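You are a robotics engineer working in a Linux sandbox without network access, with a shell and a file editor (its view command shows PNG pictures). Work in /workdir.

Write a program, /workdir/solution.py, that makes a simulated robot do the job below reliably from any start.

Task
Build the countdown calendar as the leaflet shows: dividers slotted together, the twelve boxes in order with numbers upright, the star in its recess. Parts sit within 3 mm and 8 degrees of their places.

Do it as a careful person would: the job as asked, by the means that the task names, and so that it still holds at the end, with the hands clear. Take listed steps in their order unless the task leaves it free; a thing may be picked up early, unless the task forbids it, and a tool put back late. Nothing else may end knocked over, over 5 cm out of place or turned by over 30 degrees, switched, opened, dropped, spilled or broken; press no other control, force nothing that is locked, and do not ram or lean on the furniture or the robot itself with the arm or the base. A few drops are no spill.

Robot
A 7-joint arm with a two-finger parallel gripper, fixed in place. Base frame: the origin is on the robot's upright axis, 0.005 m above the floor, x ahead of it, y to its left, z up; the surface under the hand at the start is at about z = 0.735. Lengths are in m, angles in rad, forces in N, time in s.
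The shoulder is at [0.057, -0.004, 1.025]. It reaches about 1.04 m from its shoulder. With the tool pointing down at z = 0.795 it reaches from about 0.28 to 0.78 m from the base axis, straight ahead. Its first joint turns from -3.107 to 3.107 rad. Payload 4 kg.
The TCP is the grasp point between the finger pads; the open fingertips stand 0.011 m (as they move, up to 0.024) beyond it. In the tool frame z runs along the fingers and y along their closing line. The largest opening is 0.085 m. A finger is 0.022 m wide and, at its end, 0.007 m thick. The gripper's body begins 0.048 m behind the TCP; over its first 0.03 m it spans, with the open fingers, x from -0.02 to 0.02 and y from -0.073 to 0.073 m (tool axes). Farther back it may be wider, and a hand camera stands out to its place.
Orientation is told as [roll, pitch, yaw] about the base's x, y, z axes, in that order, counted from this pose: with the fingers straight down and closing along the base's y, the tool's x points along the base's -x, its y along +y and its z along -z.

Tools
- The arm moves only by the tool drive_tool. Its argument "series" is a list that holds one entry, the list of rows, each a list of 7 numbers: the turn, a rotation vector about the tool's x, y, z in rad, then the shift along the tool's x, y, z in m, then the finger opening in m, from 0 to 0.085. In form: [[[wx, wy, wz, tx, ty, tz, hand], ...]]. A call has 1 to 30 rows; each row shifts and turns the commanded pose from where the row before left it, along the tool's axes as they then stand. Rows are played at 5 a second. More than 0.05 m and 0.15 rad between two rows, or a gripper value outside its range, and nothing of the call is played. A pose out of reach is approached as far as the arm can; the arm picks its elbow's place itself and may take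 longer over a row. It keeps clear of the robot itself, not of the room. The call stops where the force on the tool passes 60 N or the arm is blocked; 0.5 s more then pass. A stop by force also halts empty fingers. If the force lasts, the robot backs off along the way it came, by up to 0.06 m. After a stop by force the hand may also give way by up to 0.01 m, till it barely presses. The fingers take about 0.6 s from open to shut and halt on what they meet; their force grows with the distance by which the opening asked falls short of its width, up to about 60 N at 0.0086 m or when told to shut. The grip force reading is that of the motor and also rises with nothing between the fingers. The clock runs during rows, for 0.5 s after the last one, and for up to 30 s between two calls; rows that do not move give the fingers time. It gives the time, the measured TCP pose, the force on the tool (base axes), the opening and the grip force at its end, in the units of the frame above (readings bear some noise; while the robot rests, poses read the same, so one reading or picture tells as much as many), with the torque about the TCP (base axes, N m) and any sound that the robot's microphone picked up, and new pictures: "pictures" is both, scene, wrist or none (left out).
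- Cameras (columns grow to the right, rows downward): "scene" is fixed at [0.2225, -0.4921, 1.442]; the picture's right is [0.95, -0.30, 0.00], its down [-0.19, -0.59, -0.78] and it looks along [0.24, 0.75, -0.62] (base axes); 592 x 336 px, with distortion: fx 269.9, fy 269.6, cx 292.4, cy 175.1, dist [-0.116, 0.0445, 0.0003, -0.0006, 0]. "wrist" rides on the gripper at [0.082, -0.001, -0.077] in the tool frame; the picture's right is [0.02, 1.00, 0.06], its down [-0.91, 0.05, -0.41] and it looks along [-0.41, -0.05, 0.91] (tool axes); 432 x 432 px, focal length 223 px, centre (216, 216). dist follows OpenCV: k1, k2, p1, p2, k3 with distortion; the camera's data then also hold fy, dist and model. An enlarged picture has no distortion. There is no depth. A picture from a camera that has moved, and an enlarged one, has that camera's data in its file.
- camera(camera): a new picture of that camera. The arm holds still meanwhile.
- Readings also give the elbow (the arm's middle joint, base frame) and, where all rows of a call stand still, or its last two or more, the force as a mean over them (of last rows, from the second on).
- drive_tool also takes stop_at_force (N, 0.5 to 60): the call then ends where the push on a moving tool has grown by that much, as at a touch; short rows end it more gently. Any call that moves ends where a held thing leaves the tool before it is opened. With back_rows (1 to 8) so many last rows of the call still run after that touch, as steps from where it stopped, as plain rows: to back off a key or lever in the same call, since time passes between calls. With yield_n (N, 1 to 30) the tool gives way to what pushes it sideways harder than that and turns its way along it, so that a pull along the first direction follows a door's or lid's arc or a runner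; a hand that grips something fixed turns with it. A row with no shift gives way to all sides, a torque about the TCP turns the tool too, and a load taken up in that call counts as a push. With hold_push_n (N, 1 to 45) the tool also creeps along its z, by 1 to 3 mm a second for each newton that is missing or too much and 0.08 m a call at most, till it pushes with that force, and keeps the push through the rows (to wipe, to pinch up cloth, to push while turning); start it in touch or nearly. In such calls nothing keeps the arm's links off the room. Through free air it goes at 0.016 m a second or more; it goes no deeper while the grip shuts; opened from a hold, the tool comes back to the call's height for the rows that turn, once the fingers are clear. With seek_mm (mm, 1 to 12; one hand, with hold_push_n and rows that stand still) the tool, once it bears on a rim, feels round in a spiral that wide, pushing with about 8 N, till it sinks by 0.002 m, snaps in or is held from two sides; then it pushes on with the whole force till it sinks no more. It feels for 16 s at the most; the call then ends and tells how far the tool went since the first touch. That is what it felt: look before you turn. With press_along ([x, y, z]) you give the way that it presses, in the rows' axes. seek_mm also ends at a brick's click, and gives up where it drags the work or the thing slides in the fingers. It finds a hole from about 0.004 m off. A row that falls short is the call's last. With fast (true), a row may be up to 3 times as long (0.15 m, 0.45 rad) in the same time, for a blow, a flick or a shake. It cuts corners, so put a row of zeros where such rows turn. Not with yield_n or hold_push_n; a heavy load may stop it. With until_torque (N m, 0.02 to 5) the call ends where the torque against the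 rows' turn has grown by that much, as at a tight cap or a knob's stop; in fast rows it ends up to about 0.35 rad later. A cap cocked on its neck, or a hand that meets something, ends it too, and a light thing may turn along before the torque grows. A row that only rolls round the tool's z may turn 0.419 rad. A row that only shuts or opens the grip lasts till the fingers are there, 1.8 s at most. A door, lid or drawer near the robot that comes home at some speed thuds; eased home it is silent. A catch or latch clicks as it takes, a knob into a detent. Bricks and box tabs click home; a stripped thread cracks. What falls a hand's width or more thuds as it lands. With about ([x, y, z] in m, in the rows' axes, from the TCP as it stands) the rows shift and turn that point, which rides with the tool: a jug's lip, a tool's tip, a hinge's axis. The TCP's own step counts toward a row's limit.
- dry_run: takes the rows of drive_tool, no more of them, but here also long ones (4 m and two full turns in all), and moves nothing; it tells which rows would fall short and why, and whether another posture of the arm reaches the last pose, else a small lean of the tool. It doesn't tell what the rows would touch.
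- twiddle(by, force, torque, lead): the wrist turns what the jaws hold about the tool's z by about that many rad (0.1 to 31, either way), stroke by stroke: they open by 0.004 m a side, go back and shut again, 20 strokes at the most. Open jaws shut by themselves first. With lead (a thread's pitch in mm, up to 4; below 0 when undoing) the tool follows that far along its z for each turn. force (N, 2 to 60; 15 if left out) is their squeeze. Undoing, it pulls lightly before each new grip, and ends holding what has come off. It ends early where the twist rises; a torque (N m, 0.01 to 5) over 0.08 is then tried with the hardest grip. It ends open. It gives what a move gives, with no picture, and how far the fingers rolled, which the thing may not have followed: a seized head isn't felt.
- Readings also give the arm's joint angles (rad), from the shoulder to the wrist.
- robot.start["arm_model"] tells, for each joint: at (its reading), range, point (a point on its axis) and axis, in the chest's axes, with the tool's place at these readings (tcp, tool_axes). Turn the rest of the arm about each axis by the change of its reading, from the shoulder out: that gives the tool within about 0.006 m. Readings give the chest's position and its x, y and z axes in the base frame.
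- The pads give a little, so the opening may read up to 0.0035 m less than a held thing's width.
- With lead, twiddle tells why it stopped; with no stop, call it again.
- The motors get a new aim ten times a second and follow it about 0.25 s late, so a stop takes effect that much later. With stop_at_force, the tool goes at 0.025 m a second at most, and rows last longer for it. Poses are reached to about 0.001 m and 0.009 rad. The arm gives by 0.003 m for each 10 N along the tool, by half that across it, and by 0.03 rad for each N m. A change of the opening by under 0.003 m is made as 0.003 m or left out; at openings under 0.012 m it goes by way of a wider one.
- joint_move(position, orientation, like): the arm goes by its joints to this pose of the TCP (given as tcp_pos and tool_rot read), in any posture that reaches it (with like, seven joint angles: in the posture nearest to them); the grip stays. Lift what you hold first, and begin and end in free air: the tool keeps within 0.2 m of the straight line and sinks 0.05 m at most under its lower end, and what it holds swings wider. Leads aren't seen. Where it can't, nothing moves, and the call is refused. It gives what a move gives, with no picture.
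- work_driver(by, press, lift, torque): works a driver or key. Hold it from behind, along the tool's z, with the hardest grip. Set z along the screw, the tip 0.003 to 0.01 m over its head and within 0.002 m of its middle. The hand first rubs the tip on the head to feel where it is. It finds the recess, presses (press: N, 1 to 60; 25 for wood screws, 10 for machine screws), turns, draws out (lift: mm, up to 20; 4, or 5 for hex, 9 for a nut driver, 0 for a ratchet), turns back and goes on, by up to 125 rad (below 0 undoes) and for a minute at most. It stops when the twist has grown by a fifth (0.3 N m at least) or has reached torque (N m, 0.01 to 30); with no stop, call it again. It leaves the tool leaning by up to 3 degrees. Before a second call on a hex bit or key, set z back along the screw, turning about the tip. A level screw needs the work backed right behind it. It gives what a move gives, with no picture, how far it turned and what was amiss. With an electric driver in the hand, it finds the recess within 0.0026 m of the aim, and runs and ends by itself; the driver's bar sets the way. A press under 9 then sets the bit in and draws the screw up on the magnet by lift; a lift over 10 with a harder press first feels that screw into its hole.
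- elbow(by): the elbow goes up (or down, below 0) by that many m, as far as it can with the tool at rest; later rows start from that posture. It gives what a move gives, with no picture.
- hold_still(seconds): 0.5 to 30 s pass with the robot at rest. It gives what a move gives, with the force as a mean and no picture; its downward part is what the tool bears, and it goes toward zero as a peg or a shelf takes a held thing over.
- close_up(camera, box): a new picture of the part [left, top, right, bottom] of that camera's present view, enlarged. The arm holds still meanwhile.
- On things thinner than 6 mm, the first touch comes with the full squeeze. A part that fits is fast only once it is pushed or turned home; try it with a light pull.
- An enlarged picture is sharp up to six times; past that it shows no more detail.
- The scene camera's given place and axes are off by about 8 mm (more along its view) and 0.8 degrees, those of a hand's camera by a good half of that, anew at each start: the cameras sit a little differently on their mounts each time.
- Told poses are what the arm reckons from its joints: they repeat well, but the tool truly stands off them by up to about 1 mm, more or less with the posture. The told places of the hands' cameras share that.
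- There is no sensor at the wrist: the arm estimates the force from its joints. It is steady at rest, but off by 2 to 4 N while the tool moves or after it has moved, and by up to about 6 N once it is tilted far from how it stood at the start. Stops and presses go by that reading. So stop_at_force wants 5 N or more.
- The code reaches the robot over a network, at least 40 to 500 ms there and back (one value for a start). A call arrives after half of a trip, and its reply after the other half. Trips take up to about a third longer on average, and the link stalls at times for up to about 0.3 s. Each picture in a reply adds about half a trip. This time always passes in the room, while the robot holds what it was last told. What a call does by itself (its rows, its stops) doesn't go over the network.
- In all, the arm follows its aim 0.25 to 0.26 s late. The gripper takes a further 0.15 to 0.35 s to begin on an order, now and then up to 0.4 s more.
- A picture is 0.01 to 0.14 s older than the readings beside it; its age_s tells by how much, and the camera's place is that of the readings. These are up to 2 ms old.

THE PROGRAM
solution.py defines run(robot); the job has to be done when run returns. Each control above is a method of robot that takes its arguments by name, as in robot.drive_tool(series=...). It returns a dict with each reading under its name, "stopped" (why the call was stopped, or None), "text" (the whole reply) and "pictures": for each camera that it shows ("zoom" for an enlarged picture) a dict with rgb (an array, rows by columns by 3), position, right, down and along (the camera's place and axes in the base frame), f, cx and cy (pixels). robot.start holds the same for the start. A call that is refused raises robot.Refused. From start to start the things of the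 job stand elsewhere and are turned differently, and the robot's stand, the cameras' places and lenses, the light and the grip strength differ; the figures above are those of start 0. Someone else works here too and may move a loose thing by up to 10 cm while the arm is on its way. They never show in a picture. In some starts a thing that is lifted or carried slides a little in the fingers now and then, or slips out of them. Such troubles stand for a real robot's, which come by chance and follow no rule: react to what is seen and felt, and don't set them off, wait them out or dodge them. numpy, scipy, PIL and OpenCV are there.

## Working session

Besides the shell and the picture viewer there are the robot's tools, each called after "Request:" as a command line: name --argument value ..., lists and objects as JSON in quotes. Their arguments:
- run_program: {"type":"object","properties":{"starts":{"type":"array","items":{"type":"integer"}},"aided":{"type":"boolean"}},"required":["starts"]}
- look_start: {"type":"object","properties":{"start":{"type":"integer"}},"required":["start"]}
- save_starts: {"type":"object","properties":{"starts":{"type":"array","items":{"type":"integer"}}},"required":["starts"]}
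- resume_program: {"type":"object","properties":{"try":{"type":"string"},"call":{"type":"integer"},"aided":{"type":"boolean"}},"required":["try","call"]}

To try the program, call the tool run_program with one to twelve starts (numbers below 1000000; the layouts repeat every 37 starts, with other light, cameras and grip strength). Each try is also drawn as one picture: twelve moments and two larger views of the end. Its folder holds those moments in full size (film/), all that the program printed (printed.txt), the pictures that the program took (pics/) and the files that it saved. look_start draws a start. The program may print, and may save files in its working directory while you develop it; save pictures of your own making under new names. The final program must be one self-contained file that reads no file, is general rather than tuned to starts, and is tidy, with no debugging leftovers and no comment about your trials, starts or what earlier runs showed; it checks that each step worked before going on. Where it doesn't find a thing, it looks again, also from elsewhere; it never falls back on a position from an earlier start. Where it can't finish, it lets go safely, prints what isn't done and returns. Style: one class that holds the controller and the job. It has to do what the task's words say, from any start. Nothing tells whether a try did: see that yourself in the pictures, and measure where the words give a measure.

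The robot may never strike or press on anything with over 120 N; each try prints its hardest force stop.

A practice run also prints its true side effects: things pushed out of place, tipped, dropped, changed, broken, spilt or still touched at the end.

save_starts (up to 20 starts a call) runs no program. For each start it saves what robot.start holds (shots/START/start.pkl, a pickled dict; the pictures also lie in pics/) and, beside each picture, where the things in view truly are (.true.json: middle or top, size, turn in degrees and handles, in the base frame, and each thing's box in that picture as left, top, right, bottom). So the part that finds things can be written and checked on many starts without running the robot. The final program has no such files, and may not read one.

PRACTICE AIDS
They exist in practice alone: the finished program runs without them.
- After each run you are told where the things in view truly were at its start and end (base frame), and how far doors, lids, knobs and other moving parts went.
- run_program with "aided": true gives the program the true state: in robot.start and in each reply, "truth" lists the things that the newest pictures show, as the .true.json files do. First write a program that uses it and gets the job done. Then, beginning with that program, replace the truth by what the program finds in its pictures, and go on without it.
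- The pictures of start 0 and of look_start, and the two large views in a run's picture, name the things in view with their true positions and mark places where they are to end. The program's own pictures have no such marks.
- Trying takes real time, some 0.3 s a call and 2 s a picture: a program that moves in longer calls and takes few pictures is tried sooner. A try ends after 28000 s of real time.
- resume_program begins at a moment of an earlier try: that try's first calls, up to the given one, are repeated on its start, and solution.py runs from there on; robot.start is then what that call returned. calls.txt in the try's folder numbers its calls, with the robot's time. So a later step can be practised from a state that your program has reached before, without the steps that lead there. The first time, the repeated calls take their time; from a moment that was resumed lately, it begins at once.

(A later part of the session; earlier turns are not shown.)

Request:
run_program --starts '[0,1,5,8,15,19,21,22,23,32,35,6]'

```text
start 0: the program ran to its end; ended at 44 s after 36 calls; force stops 0; side effects: none; picture: runs/010_start0/film.png
truly, at the start (base frame, m): long divider middle [0.517, 0.401, 0.754], turned 96.0 degrees; long divider middle [0.603, 0.419, 0.754], turned 104.0 degrees; short divider middle [0.576, -0.029, 0.754], turned 98.0 degrees; short divider middle [0.612, -0.013, 0.754], turned 98.0 degrees; short divider middle [0.654, -0.006, 0.754], turned 94.0 degrees; green countdown box middle [0.456, 0.314, 0.76], turned -71.0 degrees; white countdown box middle [0.402, 0.18, 0.76], turned -125.0 degrees; gold countdown box middle [0.431, -0.067, 0.76], turned 112.0 degrees; pink countdown box middle [0.358, 0.377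, 0.76], turned -42.0 degrees; blue countdown box middle [0.422, 0.031, 0.76], turned 29.0 degrees; red countdown box middle [0.545, -0.044, 0.76], turned -83.0 degrees; teal countdown box middle [0.313, 0.398, 0.758], turned 37.0 degrees; cream countdown box middle [0.48, -0.214, 0.754], turned -13.0 degrees; yellow countdown box middle [0.53, 0.047, 0.76], turned 33.0 degrees; purple countdown box middle [0.451, 0.501, 0.76], turned 16.0 degrees; silver countdown box middle [0.449, 0.373, 0.76], turned 138.0 degrees
truly, at the end (base frame, m): long divider middle [0.517, 0.401, 0.754], turned 96.0 degrees; long divider middle [0.603, 0.419, 0.754], turned 104.0 degrees; short divider middle [0.576, -0.029, 0.754], turned 98.0 degrees; short divider middle [0.612, -0.013, 0.754], turned 98.0 degrees; short divider middle [0.654, -0.006, 0.754], turned 94.0 degrees; green countdown box middle [0.456, 0.314, 0.76], turned -71.0 degrees; white countdown box middle [0.402, 0.18, 0.76], turned -125.0 degrees; gold countdown box middle [0.431, -0.067, 0.76], turned 112.0 degrees; pink countdown box middle [0.358, 0.377, 0.76], turned -42.0 degrees; blue countdown box middle [0.422, 0.031, 0.76], turned 29.0 degrees; red countdown box middle [0.545, -0.044, 0.76], turned -83.0 degrees; teal countdown box middle [0.313, 0.398, 0.758], turned 37.0 degrees; cream countdown box middle [0.48, -0.214, 0.754], turned -13.0 degrees; yellow countdown box middle [0.53, 0.047, 0.76], turned 33.0 degrees; purple countdown box middle [0.451, 0.501, 0.76], turned 16.0 degrees; silver countdown box middle [0.449, 0.373, 0.76], turned 138.0 degrees

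start 1: the program ran to its end; ended at 48 s after 37 calls; force stops 0; side effects: none; picture: runs/010_start1/film.png
truly, at the start (base frame, m): long divider middle [0.265, 0.627, 0.761], turned 133.0 degrees; long divider middle [0.303, 0.638, 0.761], turned 128.0 degrees; short divider middle [0.545, 0.291, 0.761], turned 133.0 degrees; short divider middle [0.576, 0.32, 0.761], turned 133.0 degrees; short divider middle [0.602, 0.376, 0.761], turned 131.0 degrees; green countdown box middle [0.322, 0.296, 0.766], turned 96.0 degrees; white countdown box middle [0.115, 0.701, 0.764], turned -72.0 degrees; gold countdown box middle [0.641, 0.211, 0.766], turned 158.0 degrees; pink countdown box middle [0.193, 0.468, 0.766], turned 163.0 degrees; blue countdown box middle [0.251, 0.544, 0.766], turned -8.0 degrees; red countdown box middle [0.24, 0.396, 0.766], turned 145.0 degrees; teal countdown box middle [0.064, 0.651, 0.764], turned 52.0 degrees; cream countdown box middle [0.538, 0.219, 0.766], turned -176.0 degrees; yellow countdown box middle [0.184, 0.561, 0.766], turned -58.0 degrees; purple countdown box middle [0.432, 0.197, 0.766], turned 135.0 degrees; silver countdown box middle [0.439, 0.267, 0.766], turned 27.0 degrees
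truly, at the end (base frame, m): long divider middle [0.265, 0.627, 0.761], turned 133.0 degrees; long divider middle [0.303, 0.638, 0.761], turned 128.0 degrees; short divider middle [0.545, 0.291, 0.761], turned 133.0 degrees; short divider middle [0.576, 0.32, 0.761], turned 133.0 degrees; short divider middle [0.602, 0.376, 0.761], turned 131.0 degrees; green countdown box middle [0.322, 0.296, 0.766], turned 96.0 degrees; white countdown box middle [0.115, 0.701, 0.764], turned -72.0 degrees; gold countdown box middle [0.641, 0.211, 0.766], turned 158.0 degrees; pink countdown box middle [0.193, 0.468, 0.766], turned 163.0 degrees; blue countdown box middle [0.251, 0.544, 0.766], turned -8.0 degrees; red countdown box middle [0.24, 0.396, 0.766], turned 145.0 degrees; teal countdown box middle [0.064, 0.651, 0.764], turned 52.0 degrees; cream countdown box middle [0.538, 0.219, 0.766], turned -176.0 degrees; yellow countdown box middle [0.184, 0.561, 0.766], turned -58.0 degrees; purple countdown box middle [0.432, 0.197, 0.766], turned 135.0 degrees; silver countdown box middle [0.439, 0.267, 0.766], turned 27.0 degrees

start 5: the program ran to its end; ended at 55 s after 36 calls; force stops 0; side effects: none; picture: runs/010_start5/film.png
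truly, at the start (base frame, m): long divider middle [0.221, 0.568, 0.755], turned 147.0 degrees; long divider middle [0.267, 0.601, 0.755], turned 142.0 degrees; short divider middle [0.529, 0.259, 0.755], turned -43.0 degrees; short divider middle [0.57, 0.302, 0.755], turned 137.0 degrees; short divider middle [0.586, 0.321, 0.755], turned 144.0 degrees; green countdown box middle [0.056, 0.556, 0.76], turned -126.0 degrees; white countdown box middle [0.433, 0.155, 0.76], turned 93.0 degrees; gold countdown box middle [0.168, 0.413, 0.76], turned -34.0 degrees; pink countdown box middle [0.248, 0.469, 0.76], turned 152.0 degrees; blue countdown box middle [0.382, 0.203, 0.76], turned 80.0 degrees; red countdown box middle [0.485, 0.105, 0.76], turned 161.0 degrees; teal countdown box middle [0.117, 0.632, 0.76], turned 16.0 degrees; cream countdown box middle [0.214, 0.361, 0.76], turned 131.0 degrees; yellow countdown box middle [0.133, 0.477, 0.76], turned 138.0 degrees; purple countdown box middle [0.594, 0.151, 0.76], turned -73.0 degrees; silver countdown box middle [0.306, 0.289, 0.76], turned -109.0 degrees
truly, at the end (base frame, m): long divider middle [0.221, 0.568, 0.755], turned 147.0 degrees; long divider middle [0.267, 0.601, 0.755], turned 142.0 degrees; short divider middle [0.529, 0.259, 0.755], turned -43.0 degrees; short divider middle [0.57, 0.302, 0.755], turned 137.0 degrees; short divider middle [0.586, 0.321, 0.755], turned 144.0 degrees; green countdown box middle [0.056, 0.556, 0.76], turned -126.0 degrees; white countdown box middle [0.433, 0.155, 0.76], turned 93.0 degrees; gold countdown box middle [0.168, 0.413, 0.76], turned -34.0 degrees; pink countdown box middle [0.248, 0.469, 0.76], turned 152.0 degrees; red countdown box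 middle [0.485, 0.105, 0.76], turned 161.0 degrees; teal countdown box middle [0.117, 0.632, 0.76], turned 16.0 degrees; cream countdown box middle [0.214, 0.361, 0.76], turned 131.0 degrees; yellow countdown box middle [0.133, 0.477, 0.76], turned 138.0 degrees; purple countdown box middle [0.594, 0.151, 0.76], turned -73.0 degrees; gold star middle [0.538, 0.184, 0.749], turned 125.0 degrees; red calendar frame middle [0.383, 0.415, 0.757], turned -43.0 degrees

start 8: the program ran to its end; ended at 39 s after 18 calls; force stops 0; side effects: none; picture: runs/010_start8/film.png
truly, at the start (base frame, m): long divider middle [0.362, 0.521, 0.753], turned 117.0 degrees; long divider middle [0.397, 0.56, 0.753], turned 135.0 degrees; short divider middle [0.582, 0.172, 0.753], turned 128.0 degrees; short divider middle [0.619, 0.174, 0.753], turned 126.0 degrees; short divider middle [0.635, 0.208, 0.753], turned 120.0 degrees; green countdown box middle [0.244, 0.353, 0.758], turned 36.0 degrees; white countdown box middle [0.201, 0.444, 0.758], turned 50.0 degrees; gold countdown box middle [0.294, 0.459, 0.758], turned -179.0 degrees; pink countdown box middle [0.478, 0.104, 0.758], turned -98.0 degrees; blue countdown box middle [0.544, 0.111, 0.758], turned -137.0 degrees; red countdown box middle [0.14, 0.493, 0.758], turned -71.0 degrees; teal countdown box middle [0.356, 0.654, 0.756], turned 28.0 degrees; cream countdown box middle [0.669, 0.007, 0.753], turned 50.0 degrees; yellow countdown box middle [0.266, 0.289, 0.758], turned 140.0 degrees; purple countdown box middle [0.513, 0.195, 0.758], turned 147.0 degrees; silver countdown box middle [0.4, 0.142, 0.758], turned -81.0 degrees
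truly, at the end (base frame, m): long divider middle [0.362, 0.521, 0.753], turned 117.0 degrees; long divider middle [0.397, 0.56, 0.753], turned 135.0 degrees; short divider middle [0.582, 0.172, 0.753], turned 128.0 degrees; short divider middle [0.619, 0.174, 0.753], turned 126.0 degrees; short divider middle [0.635, 0.208, 0.753], turned 120.0 degrees; green countdown box middle [0.244, 0.353, 0.758], turned 36.0 degrees; white countdown box middle [0.201, 0.444, 0.758], turned 50.0 degrees; gold countdown box middle [0.294, 0.459, 0.758], turned -179.0 degrees; pink countdown box middle [0.478, 0.104, 0.758], turned -98.0 degrees; blue countdown box middle [0.544, 0.111, 0.758], turned -137.0 degrees; red countdown box middle [0.14, 0.493, 0.758], turned -71.0 degrees; teal countdown box middle [0.356, 0.654, 0.756], turned 28.0 degrees; cream countdown box middle [0.669, 0.007, 0.753], turned 50.0 degrees; yellow countdown box middle [0.266, 0.289, 0.758], turned 140.0 degrees; purple countdown box middle [0.513, 0.195, 0.758], turned 147.0 degrees; silver countdown box middle [0.4, 0.142, 0.758], turned -81.0 degrees
, line 568, in _main
    b.calibrate()
    ~~~~~~~~~~~^^
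  File "solution.py", line 496, in calibrate
    sights = [self.find_tray()]
              ~~~~~~~~~~~~~~^^
  File "solution.py", line 485, in find_tray
    for view in self.first_views():
                ~~~~~~~~~~~~~~~~^^
  File "solution.py", line 480, in first_views
    self.travel(self.viewpoint(point, 0.45, np.pi / 2))
    ~~~~~~~~~~~^^^^^^^^^^^^^^^^^^^^^^^^^^^^^^^^^^^^^^^^
  File "solution.py", line 397, in travel
    raise RuntimeError("the arm doesn't get to where it should")
RuntimeError: the arm doesn't get to where it should

start 15: the program ran to its end; ended at 37 s after 36 calls; force stops 0; side effects: none; picture: runs/010_start15/film.png
truly, at the start (base frame, m): long divider middle [0.139, 0.594, 0.758], turned 144.0 degrees; long divider middle [0.152, 0.627, 0.758], turned 134.0 degrees; short divider middle [0.493, 0.304, 0.758], turned 144.0 degrees; short divider middle [0.52, 0.34, 0.758], turned 144.0 degrees; short divider middle [0.546, 0.376, 0.758], turned 144.0 degrees; green countdown box middle [0.481, 0.147, 0.764], turned -93.0 degrees; white countdown box middle [0.034, 0.431, 0.764], turned 83.0 degrees; gold countdown box middle [0.459, 0.277, 0.764], turned -151.0 degrees; pink countdown box middle [0.008, 0.606, 0.764], turned 2.0 degrees; blue countdown box middle [0.151, 0.523, 0.764], turned -152.0 degrees; red countdown box middle [0.244, 0.287, 0.764], turned 144.0 degrees; teal countdown box middle [0.203, 0.33, 0.764], turned -22.0 degrees; cream countdown box middle [0.153, 0.462, 0.764], turned 125.0 degrees; yellow countdown box middle [0.401, 0.25, 0.764], turned -118.0 degrees; purple countdown box middle [0.096, 0.572, 0.764], turned -37.0 degrees; silver countdown box middle [0.582, 0.181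, 0.764], turned 36.0 degrees
truly, at the end (base frame, m): long divider middle [0.139, 0.594, 0.758], turned 144.0 degrees; long divider middle [0.152, 0.627, 0.758], turned 134.0 degrees; short divider middle [0.493, 0.304, 0.758], turned 144.0 degrees; short divider middle [0.52, 0.34, 0.758], turned 144.0 degrees; short divider middle [0.546, 0.376, 0.758], turned 144.0 degrees; green countdown box middle [0.481, 0.147, 0.764], turned -93.0 degrees; white countdown box middle [0.034, 0.431, 0.764], turned 83.0 degrees; gold countdown box middle [0.459, 0.277, 0.764], turned -151.0 degrees; pink countdown box middle [0.008, 0.606, 0.764], turned 2.0 degrees; blue countdown box middle [0.151, 0.523, 0.764], turned -152.0 degrees; red countdown box middle [0.244, 0.287, 0.764], turned 144.0 degrees; teal countdown box middle [0.203, 0.33, 0.764], turned -22.0 degrees; cream countdown box middle [0.153, 0.462, 0.764], turned 125.0 degrees; purple countdown box middle [0.096, 0.572, 0.764], turned -37.0 degrees; silver countdown box middle [0.582, 0.181, 0.764], turned 36.0 degrees; gold star middle [0.492, 0.228, 0.752], turned -158.0 degrees

start 19: the program ran to its end; ended at 44 s after 36 calls; force stops 0; side effects: none; picture: runs/010_start19/film.png
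truly, at the start (base frame, m): long divider middle [0.393, 0.604, 0.767], turned 131.0 degrees; long divider middle [0.454, 0.632, 0.767], turned 128.0 degrees; short divider middle [0.667, 0.268, 0.767], turned 130.0 degrees; short divider middle [0.686, 0.291, 0.767], turned 131.0 degrees; short divider middle [0.718, 0.318, 0.767], turned 131.0 degrees; green countdown box middle [0.568, 0.149, 0.772], turned 125.0 degrees; white countdown box middle [0.415, 0.307, 0.772], turned 5.0 degrees; gold countdown box middle [0.309, 0.594, 0.772], turned 98.0 degrees; pink countdown box middle [0.336, 0.39, 0.772], turned -136.0 degrees; blue countdown box middle [0.392, 0.497, 0.772], turned 17.0 degrees; red countdown box middle [0.603, 0.213, 0.772], turned 114.0 degrees; teal countdown box middle [0.174, 0.516, 0.77], turned -37.0 degrees; cream countdown box middle [0.816, 0.276, 0.767], turned 58.0 degrees; yellow countdown box middle [0.285, 0.532, 0.772], turned -123.0 degrees; purple countdown box middle [0.533, 0.243, 0.772], turned -55.0 degrees; silver countdown box middle [0.324, 0.457, 0.772], turned 103.0 degrees
truly, at the end (base frame, m): long divider middle [0.393, 0.604, 0.767], turned 131.0 degrees; long divider middle [0.454, 0.632, 0.767], turned 128.0 degrees; short divider middle [0.667, 0.268, 0.767], turned 130.0 degrees; short divider middle [0.686, 0.291, 0.767], turned 131.0 degrees; short divider middle [0.718, 0.318, 0.767], turned 131.0 degrees; green countdown box middle [0.568, 0.149, 0.772], turned 125.0 degrees; white countdown box middle [0.415, 0.307, 0.772], turned 5.0 degrees; gold countdown box middle [0.309, 0.594, 0.772], turned 98.0 degrees; pink countdown box middle [0.336, 0.39, 0.772], turned -136.0 degrees; blue countdown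 box middle [0.392, 0.497, 0.772], turned 17.0 degrees; teal countdown box middle [0.174, 0.516, 0.77], turned -37.0 degrees; cream countdown box middle [0.816, 0.276, 0.767], turned 58.0 degrees; yellow countdown box middle [0.285, 0.532, 0.772], turned -123.0 degrees; purple countdown box middle [0.533, 0.243, 0.772], turned -55.0 degrees; silver countdown box middle [0.324, 0.457, 0.772], turned 103.0 degrees; red calendar frame middle [0.516, 0.421, 0.768], turned -49.0 degrees

start 21: the program ran to its end; ended at 40 s after 37 calls; force stops 0; side effects: none; picture: runs/010_start21/film.png
truly, at the start (base frame, m): long divider middle [0.271, 0.703, 0.764], turned 145.0 degrees; long divider middle [0.302, 0.748, 0.764], turned 145.0 degrees; short divider middle [0.634, 0.423, 0.764], turned 145.0 degrees; short divider middle [0.673, 0.466, 0.764], turned 147.0 degrees; short divider middle [0.679, 0.486, 0.764], turned 145.0 degrees; green countdown box middle [0.474, 0.356, 0.77], turned 175.0 degrees; white countdown box middle [0.225, 0.612, 0.77], turned 88.0 degrees; gold countdown box middle [0.652, 0.331, 0.77], turned -117.0 degrees; pink countdown box middle [0.29, 0.561, 0.77], turned 144.0 degrees; blue countdown box middle [0.651, 0.209, 0.77], turned -6.0 degrees; red countdown box middle [0.405, 0.395, 0.77], turned 177.0 degrees; teal countdown box middle [0.087, 0.683, 0.77], turned -134.0 degrees; cream countdown box middle [0.27, 0.501, 0.77], turned 176.0 degrees; yellow countdown box middle [0.182, 0.557, 0.77], turned 121.0 degrees; purple countdown box middle [0.057, 0.592, 0.77], turned 123.0 degrees; silver countdown box middle [0.546, 0.305, 0.77], turned -94.0 degrees
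truly, at the end (base frame, m): long divider middle [0.271, 0.703, 0.764], turned 145.0 degrees; long divider middle [0.302, 0.748, 0.764], turned 145.0 degrees; short divider middle [0.634, 0.423, 0.764], turned 145.0 degrees; short divider middle [0.673, 0.466, 0.764], turned 147.0 degrees; short divider middle [0.679, 0.486, 0.764], turned 145.0 degrees; green countdown box middle [0.474, 0.356, 0.77], turned 175.0 degrees; white countdown box middle [0.225, 0.612, 0.77], turned 88.0 degrees; gold countdown box middle [0.652, 0.331, 0.77], turned -117.0 degrees; pink countdown box middle [0.29, 0.561, 0.77], turned 144.0 degrees; blue countdown box middle [0.651, 0.209, 0.77], turned -6.0 degrees; red countdown box middle [0.405, 0.395, 0.77], turned 177.0 degrees; teal countdown box middle [0.087, 0.683, 0.77], turned -134.0 degrees; cream countdown box middle [0.27, 0.501, 0.77], turned 176.0 degrees; yellow countdown box middle [0.182, 0.557, 0.77], turned 121.0 degrees; purple countdown box middle [0.057, 0.592, 0.77], turned 123.0 degrees; silver countdown box middle [0.546, 0.305, 0.77], turned -94.0 degrees

start 22: the program ran to its end; ended at 33 s after 21 calls; force stops 0; side effects: none; picture: runs/010_start22/film.png
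truly, at the start (base frame, m): long divider middle [0.359, 0.609, 0.75], turned 122.0 degrees; long divider middle [0.403, 0.637, 0.75], turned 122.0 degrees; short divider middle [0.575, 0.237, 0.75], turned 123.0 degrees; short divider middle [0.602, 0.254, 0.75], turned 122.0 degrees; short divider middle [0.651, 0.281, 0.75], turned 124.0 degrees; green countdown box middle [0.646, 0.336, 0.753], turned -158.0 degrees; white countdown box middle [0.281, 0.37, 0.756], turned 65.0 degrees; gold countdown box middle [0.241, 0.559, 0.756], turned 170.0 degrees; pink countdown box middle [0.309, 0.524, 0.756], turned -66.0 degrees; blue countdown box middle [0.537, 0.187, 0.756], turned 6.0 degrees; red countdown box middle [0.362, 0.236, 0.756], turned -124.0 degrees; teal countdown box middle [0.293, 0.632, 0.756], turned 11.0 degrees; cream countdown box middle [0.136, 0.609, 0.756], turned 3.0 degrees; yellow countdown box middle [0.427, 0.159, 0.756], turned 117.0 degrees; purple countdown box middle [0.468, 0.089, 0.756], turned -77.0 degrees; silver countdown box middle [0.237, 0.484, 0.756], turned 38.0 degrees
truly, at the end (base frame, m): long divider middle [0.359, 0.609, 0.75], turned 122.0 degrees; long divider middle [0.403, 0.637, 0.75], turned 122.0 degrees; short divider middle [0.575, 0.237, 0.75], turned 123.0 degrees; short divider middle [0.602, 0.254, 0.75], turned 122.0 degrees; short divider middle [0.651, 0.281, 0.75], turned 124.0 degrees; green countdown box middle [0.646, 0.336, 0.753], turned -158.0 degrees; white countdown box middle [0.281, 0.37, 0.756], turned 65.0 degrees; gold countdown box middle [0.241, 0.559, 0.756], turned 170.0 degrees; pink countdown box middle [0.309, 0.524, 0.756], turned -66.0 degrees; blue countdown box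 middle [0.537, 0.187, 0.756], turned 6.0 degrees; red countdown box middle [0.362, 0.236, 0.756], turned -124.0 degrees; teal countdown box middle [0.293, 0.632, 0.756], turned 11.0 degrees; cream countdown box middle [0.136, 0.609, 0.756], turned 3.0 degrees; yellow countdown box middle [0.427, 0.159, 0.756], turned 117.0 degrees; purple countdown box middle [0.468, 0.089, 0.756], turned -77.0 degrees; silver countdown box middle [0.237, 0.484, 0.756], turned 38.0 degrees
Traceback (most recent call last):
  File "solution.py", line 559, in run
    _main(b)
    ~~~~~^^^
  File "solution.py", line 568, in _main
    b.calibrate()
    ~~~~~~~~~~~^^
  File "solution.py", line 504, in calibrate
    raise RuntimeError("the tray can't be measured")
RuntimeError: the tray can't be measured

start 23: the program ran to its end; ended at 40 s after 36 calls; force stops 0; side effects: none; picture: runs/010_start23/film.png
truly, at the start (base frame, m): long divider middle [0.047, 0.644, 0.768], turned 148.0 degrees; long divider middle [0.075, 0.69, 0.768], turned 148.0 degrees; short divider middle [0.406, 0.406, 0.768], turned 144.0 degrees; short divider middle [0.435, 0.423, 0.768], turned 148.0 degrees; short divider middle [0.459, 0.46, 0.768], turned 148.0 degrees; green countdown box middle [0.158, 0.347, 0.774], turned -133.0 degrees; white countdown box middle [-0.114, 0.604, 0.774], turned -151.0 degrees; gold countdown box middle [-0.156, 0.553, 0.774], turned 38.0 degrees; pink countdown box middle [0.326, 0.302, 0.774], turned 58.0 degrees; blue countdown box middle [-0.036, 0.489, 0.774], turned 164.0 degrees; red countdown box middle [0.003, 0.552, 0.774], turned 65.0 degrees; teal countdown box middle [0.095, 0.41, 0.774], turned 102.0 degrees; cream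 countdown box middle [0.091, 0.552, 0.774], turned -49.0 degrees; yellow countdown box middle [0.212, 0.315, 0.774], turned -13.0 degrees; purple countdown box middle [0.421, 0.264, 0.774], turned 15.0 degrees; silver countdown box middle [0.048, 0.599, 0.774], turned -144.0 degrees
truly, at the end (base frame, m): long divider middle [0.047, 0.644, 0.768], turned 148.0 degrees; long divider middle [0.075, 0.69, 0.768], turned 148.0 degrees; short divider middle [0.406, 0.406, 0.768], turned 144.0 degrees; short divider middle [0.435, 0.423, 0.768], turned 148.0 degrees; short divider middle [0.459, 0.46, 0.768], turned 148.0 degrees; white countdown box middle [-0.114, 0.604, 0.774], turned -151.0 degrees; gold countdown box middle [-0.156, 0.553, 0.774], turned 38.0 degrees; pink countdown box middle [0.326, 0.302, 0.774], turned 58.0 degrees; blue countdown box middle [-0.036, 0.489, 0.774], turned 164.0 degrees; red countdown box middle [0.003, 0.552, 0.774], turned 65.0 degrees; teal countdown box middle [0.095, 0.41, 0.774], turned 102.0 degrees; cream countdown box middle [0.091, 0.552, 0.774], turned -49.0 degrees; yellow countdown box middle [0.212, 0.315, 0.774], turned -13.0 degrees; purple countdown box middle [0.421, 0.264, 0.774], turned 15.0 degrees; silver countdown box middle [0.048, 0.599, 0.774], turned -144.0 degrees; brown countdown box middle [0.518, 0.294, 0.774], turned -168.0 degrees

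start 32: the program ran to its end; ended at 47 s after 37 calls; force stops 0; side effects: none; picture: runs/010_start32/film.png
truly, at the start (base frame, m): long divider middle [0.201, 0.696, 0.752], turned 149.0 degrees; long divider middle [0.25, 0.746, 0.752], turned 143.0 degrees; short divider middle [0.564, 0.447, 0.752], turned 149.0 degrees; short divider middle [0.581, 0.473, 0.752], turned 149.0 degrees; short divider middle [0.613, 0.5, 0.752], turned 151.0 degrees; green countdown box middle [0.277, 0.436, 0.757], turned 108.0 degrees; white countdown box middle [0.099, 0.514, 0.757], turned -143.0 degrees; gold countdown box middle [0.23, 0.606, 0.757], turned -129.0 degrees; pink countdown box middle [0.018, 0.586, 0.757], turned -154.0 degrees; blue countdown box middle [0.474, 0.292, 0.757], turned 7.0 degrees; red countdown box middle [0.197, 0.465, 0.757], turned -1.0 degrees; teal countdown box middle [0.528, 0.369, 0.757], turned 172.0 degrees; cream countdown box middle [0.144, 0.533, 0.757], turned -106.0 degrees; yellow countdown box middle [0.473, 0.371, 0.757], turned 180.0 degrees; purple countdown box middle [0.37, 0.367, 0.757], turned 106.0 degrees; silver countdown box middle [0.188, 0.66, 0.757], turned 73.0 degrees
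truly, at the end (base frame, m): long divider middle [0.201, 0.696, 0.752], turned 149.0 degrees; long divider middle [0.25, 0.746, 0.752], turned 143.0 degrees; short divider middle [0.564, 0.447, 0.752], turned 149.0 degrees; short divider middle [0.581, 0.473, 0.752], turned 149.0 degrees; short divider middle [0.613, 0.5, 0.752], turned 151.0 degrees; white countdown box middle [0.099, 0.514, 0.757], turned -143.0 degrees; gold countdown box middle [0.23, 0.606, 0.757], turned -129.0 degrees; pink countdown box middle [0.018, 0.586, 0.757], turned -154.0 degrees; blue countdown box middle [0.474, 0.292, 0.757], turned 7.0 degrees; red countdown box middle [0.197, 0.465, 0.757], turned -1.0 degrees; teal countdown box middle [0.528, 0.369, 0.757], turned 172.0 degrees; cream countdown box middle [0.144, 0.533, 0.757], turned -106.0 degrees; yellow countdown box middle [0.473, 0.371, 0.757], turned 180.0 degrees; silver countdown box middle [0.188, 0.66, 0.757], turned 73.0 degrees; brown countdown box middle [0.647, 0.318, 0.757], turned 173.0 degrees; gold star middle [0.7, 0.397, 0.746], turned -159.0 degrees

start 35: the program ran to its end; ended at 44 s after 36 calls; force stops 0; side effects: none; picture: runs/010_start35/film.png
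truly, at the start (base frame, m): long divider middle [0.34, 0.578, 0.75], turned 133.0 degrees; long divider middle [0.379, 0.613, 0.75], turned 133.0 degrees; short divider middle [0.596, 0.24, 0.75], turned 134.0 degrees; short divider middle [0.651, 0.272, 0.75], turned 133.0 degrees; short divider middle [0.682, 0.3, 0.75], turned 133.0 degrees; green countdown box middle [0.567, 0.034, 0.756], turned 84.0 degrees; white countdown box middle [0.169, 0.588, 0.756], turned -61.0 degrees; gold countdown box middle [0.229, 0.418, 0.756], turned 114.0 degrees; pink countdown box middle [0.549, 0.225, 0.756], turned -176.0 degrees; blue countdown box middle [0.438, 0.616, 0.753], turned -141.0 degrees; red countdown box middle [0.528, 0.169, 0.756], turned -120.0 degrees; teal countdown box middle [0.147, 0.444, 0.753], turned -92.0 degrees; cream countdown box middle [0.37, 0.264, 0.756], turned -63.0 degrees; yellow countdown box middle [0.691, 0.179, 0.756], turned -123.0 degrees; purple countdown box middle [0.674, 0.367, 0.753], turned 136.0 degrees; silver countdown box middle [0.288, 0.44, 0.756], turned -172.0 degrees
truly, at the end (base frame, m): long divider middle [0.34, 0.578, 0.75], turned 133.0 degrees; long divider middle [0.379, 0.613, 0.75], turned 133.0 degrees; short divider middle [0.596, 0.24, 0.75], turned 134.0 degrees; short divider middle [0.651, 0.272, 0.75], turned 133.0 degrees; short divider middle [0.682, 0.3, 0.75], turned 133.0 degrees; green countdown box middle [0.567, 0.034, 0.756], turned 84.0 degrees; white countdown box middle [0.169, 0.588, 0.756], turned -61.0 degrees; gold countdown box middle [0.229, 0.418, 0.756], turned 114.0 degrees; pink countdown box middle [0.549, 0.225, 0.756], turned -176.0 degrees; blue countdown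 box middle [0.438, 0.616, 0.753], turned -141.0 degrees; red countdown box middle [0.528, 0.169, 0.756], turned -120.0 degrees; teal countdown box middle [0.147, 0.444, 0.753], turned -92.0 degrees; cream countdown box middle [0.37, 0.264, 0.756], turned -63.0 degrees; yellow countdown box middle [0.691, 0.179, 0.756], turned -123.0 degrees; purple countdown box middle [0.674, 0.367, 0.753], turned 136.0 degrees; silver countdown box middle [0.288, 0.44, 0.756], turned -172.0 degrees

start 6: the program ran to its end; ended at 45 s after 36 calls; force stops 0; side effects: none; picture: runs/010_start6/film.png
truly, at the start (base frame, m): long divider middle [0.342, 0.626, 0.758], turned 125.0 degrees; long divider middle [0.36, 0.669, 0.758], turned 122.0 degrees; short divider middle [0.582, 0.238, 0.758], turned 125.0 degrees; short divider middle [0.613, 0.245, 0.758], turned 127.0 degrees; short divider middle [0.655, 0.289, 0.758], turned 125.0 degrees; green countdown box middle [0.24, 0.666, 0.764], turned -1.0 degrees; white countdown box middle [0.562, 0.168, 0.764], turned 166.0 degrees; gold countdown box middle [0.428, 0.216, 0.764], turned 147.0 degrees; pink countdown box middle [0.488, 0.28, 0.764], turned 14.0 degrees; blue countdown box middle [0.204, 0.495, 0.764], turned -148.0 degrees; red countdown box middle [0.372, 0.251, 0.764], turned -76.0 degrees; teal countdown box middle [0.482, 0.142, 0.764], turned -53.0 degrees; cream countdown box middle [0.561, 0.026, 0.762], turned -53.0 degrees; yellow countdown box middle [0.282, 0.398, 0.764], turned 28.0 degrees; purple countdown box middle [0.178, 0.634, 0.764], turned 157.0 degrees; silver countdown box middle [0.298, 0.502, 0.764], turned -113.0 degrees
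truly, at the end (base frame, m): long divider middle [0.342, 0.626, 0.758], turned 125.0 degrees; long divider middle [0.36, 0.669, 0.758], turned 122.0 degrees; short divider middle [0.582, 0.238, 0.758], turned 125.0 degrees; short divider middle [0.613, 0.245, 0.758], turned 127.0 degrees; short divider middle [0.655, 0.289, 0.758], turned 125.0 degrees; green countdown box middle [0.24, 0.666, 0.764], turned -1.0 degrees; white countdown box middle [0.562, 0.168, 0.764], turned 166.0 degrees; gold countdown box middle [0.428, 0.216, 0.764], turned 147.0 degrees; pink countdown box middle [0.488, 0.28, 0.764], turned 14.0 degrees; blue countdown box middle [0.204, 0.495, 0.764], turned -148.0 degrees; red countdown box middle [0.372, 0.251, 0.764], turned -76.0 degrees; teal countdown box middle [0.482, 0.142, 0.764], turned -53.0 degrees; cream countdown box middle [0.561, 0.026, 0.762], turned -53.0 degrees; yellow countdown box middle [0.282, 0.398, 0.764], turned 28.0 degrees; purple countdown box middle [0.178, 0.634, 0.764], turned 157.0 degrees; silver countdown box middle [0.298, 0.502, 0.764], turned -113.0 degrees
```

```bash
cd /workdir && ls -la . src dev && wc -l src/* dev/*.py
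```

```text
.:
total 68
drwxr-xr-x  9 agent agent  4096 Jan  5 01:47 .
drwxr-xr-x 22 root  root   4096 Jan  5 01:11 ..
drwxr-xr-x  2 agent agent  4096 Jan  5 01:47 dev
drwxr-xr-x  2 agent agent  4096 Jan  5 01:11 pics
drwxr-xr-x 22 agent agent  4096 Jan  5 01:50 runs
drwxr-xr-x 39 agent agent  4096 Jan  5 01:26 shots
-rw-r--r--  1 agent agent 24879 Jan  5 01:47 solution.py
drwxr-xr-x  2 agent agent  4096 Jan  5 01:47 src
drwxr-xr-x  3 agent agent  4096 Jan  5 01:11 start0
drwxr-xr-x  2 agent agent  4096 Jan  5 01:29 view

dev:
total 88
drwxr-xr-x 2 agent agent  4096 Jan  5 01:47 .
drwxr-xr-x 9 agent agent  4096 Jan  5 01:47 ..
-rw-r--r-- 1 agent agent  2016 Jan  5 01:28 base.py
-rwxr-xr-x 1 agent agent   350 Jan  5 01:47 build.sh
-rw-r--r-- 1 agent agent   340 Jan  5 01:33 cal0.pkl
-rw-r--r-- 1 agent agent  1941 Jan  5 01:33 fit.py
-rw-r--r-- 1 agent agent   641 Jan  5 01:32 geo1.py
-rw-r--r-- 1 agent agent  2250 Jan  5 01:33 geo2.py
-rw-r--r-- 1 agent agent  2613 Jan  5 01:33 geo3.py
-rw-r--r-- 1 agent agent  2401 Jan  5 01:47 hook.py
-rw-r--r-- 1 agent agent   717 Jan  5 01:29 mont.py
-rw-r--r-- 1 agent agent   857 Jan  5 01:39 plot.py
-rw-r--r-- 1 agent agent   428 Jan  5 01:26 sheet.py
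-rw-r--r-- 1 agent agent 24354 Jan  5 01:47 sol.py
-rw-r--r-- 1 agent agent  1203 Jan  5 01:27 stats.py
-rw-r--r-- 1 agent agent  1266 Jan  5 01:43 stats2.py
-rw-r--r-- 1 agent agent   525 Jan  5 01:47 x_survey.py

src:
total 40
drwxr-xr-x 2 agent agent 4096 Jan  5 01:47 .
drwxr-xr-x 9 agent agent 4096 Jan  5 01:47 ..
-rw-r--r-- 1 agent agent 1219 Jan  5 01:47 a_head.py
-rw-r--r-- 1 agent agent 4442 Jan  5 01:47 b_geometry.py
-rw-r--r-- 1 agent agent 6321 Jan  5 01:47 c_vision.py
-rw-r--r-- 1 agent agent 9971 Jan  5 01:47 e_control.py
   44 src/a_head.py
  148 src/b_geometry.py
  134 src/c_vision.py
  195 src/e_control.py
   41 dev/base.py
   38 dev/fit.py
   14 dev/geo1.py
   36 dev/geo2.py
   37 dev/geo3.py
   45 dev/hook.py
   15 dev/mont.py
    8 dev/plot.py
    8 dev/sheet.py
  566 dev/sol.py
   18 dev/stats.py
   21 dev/stats2.py
    9 dev/x_survey.py
 1377 total
```

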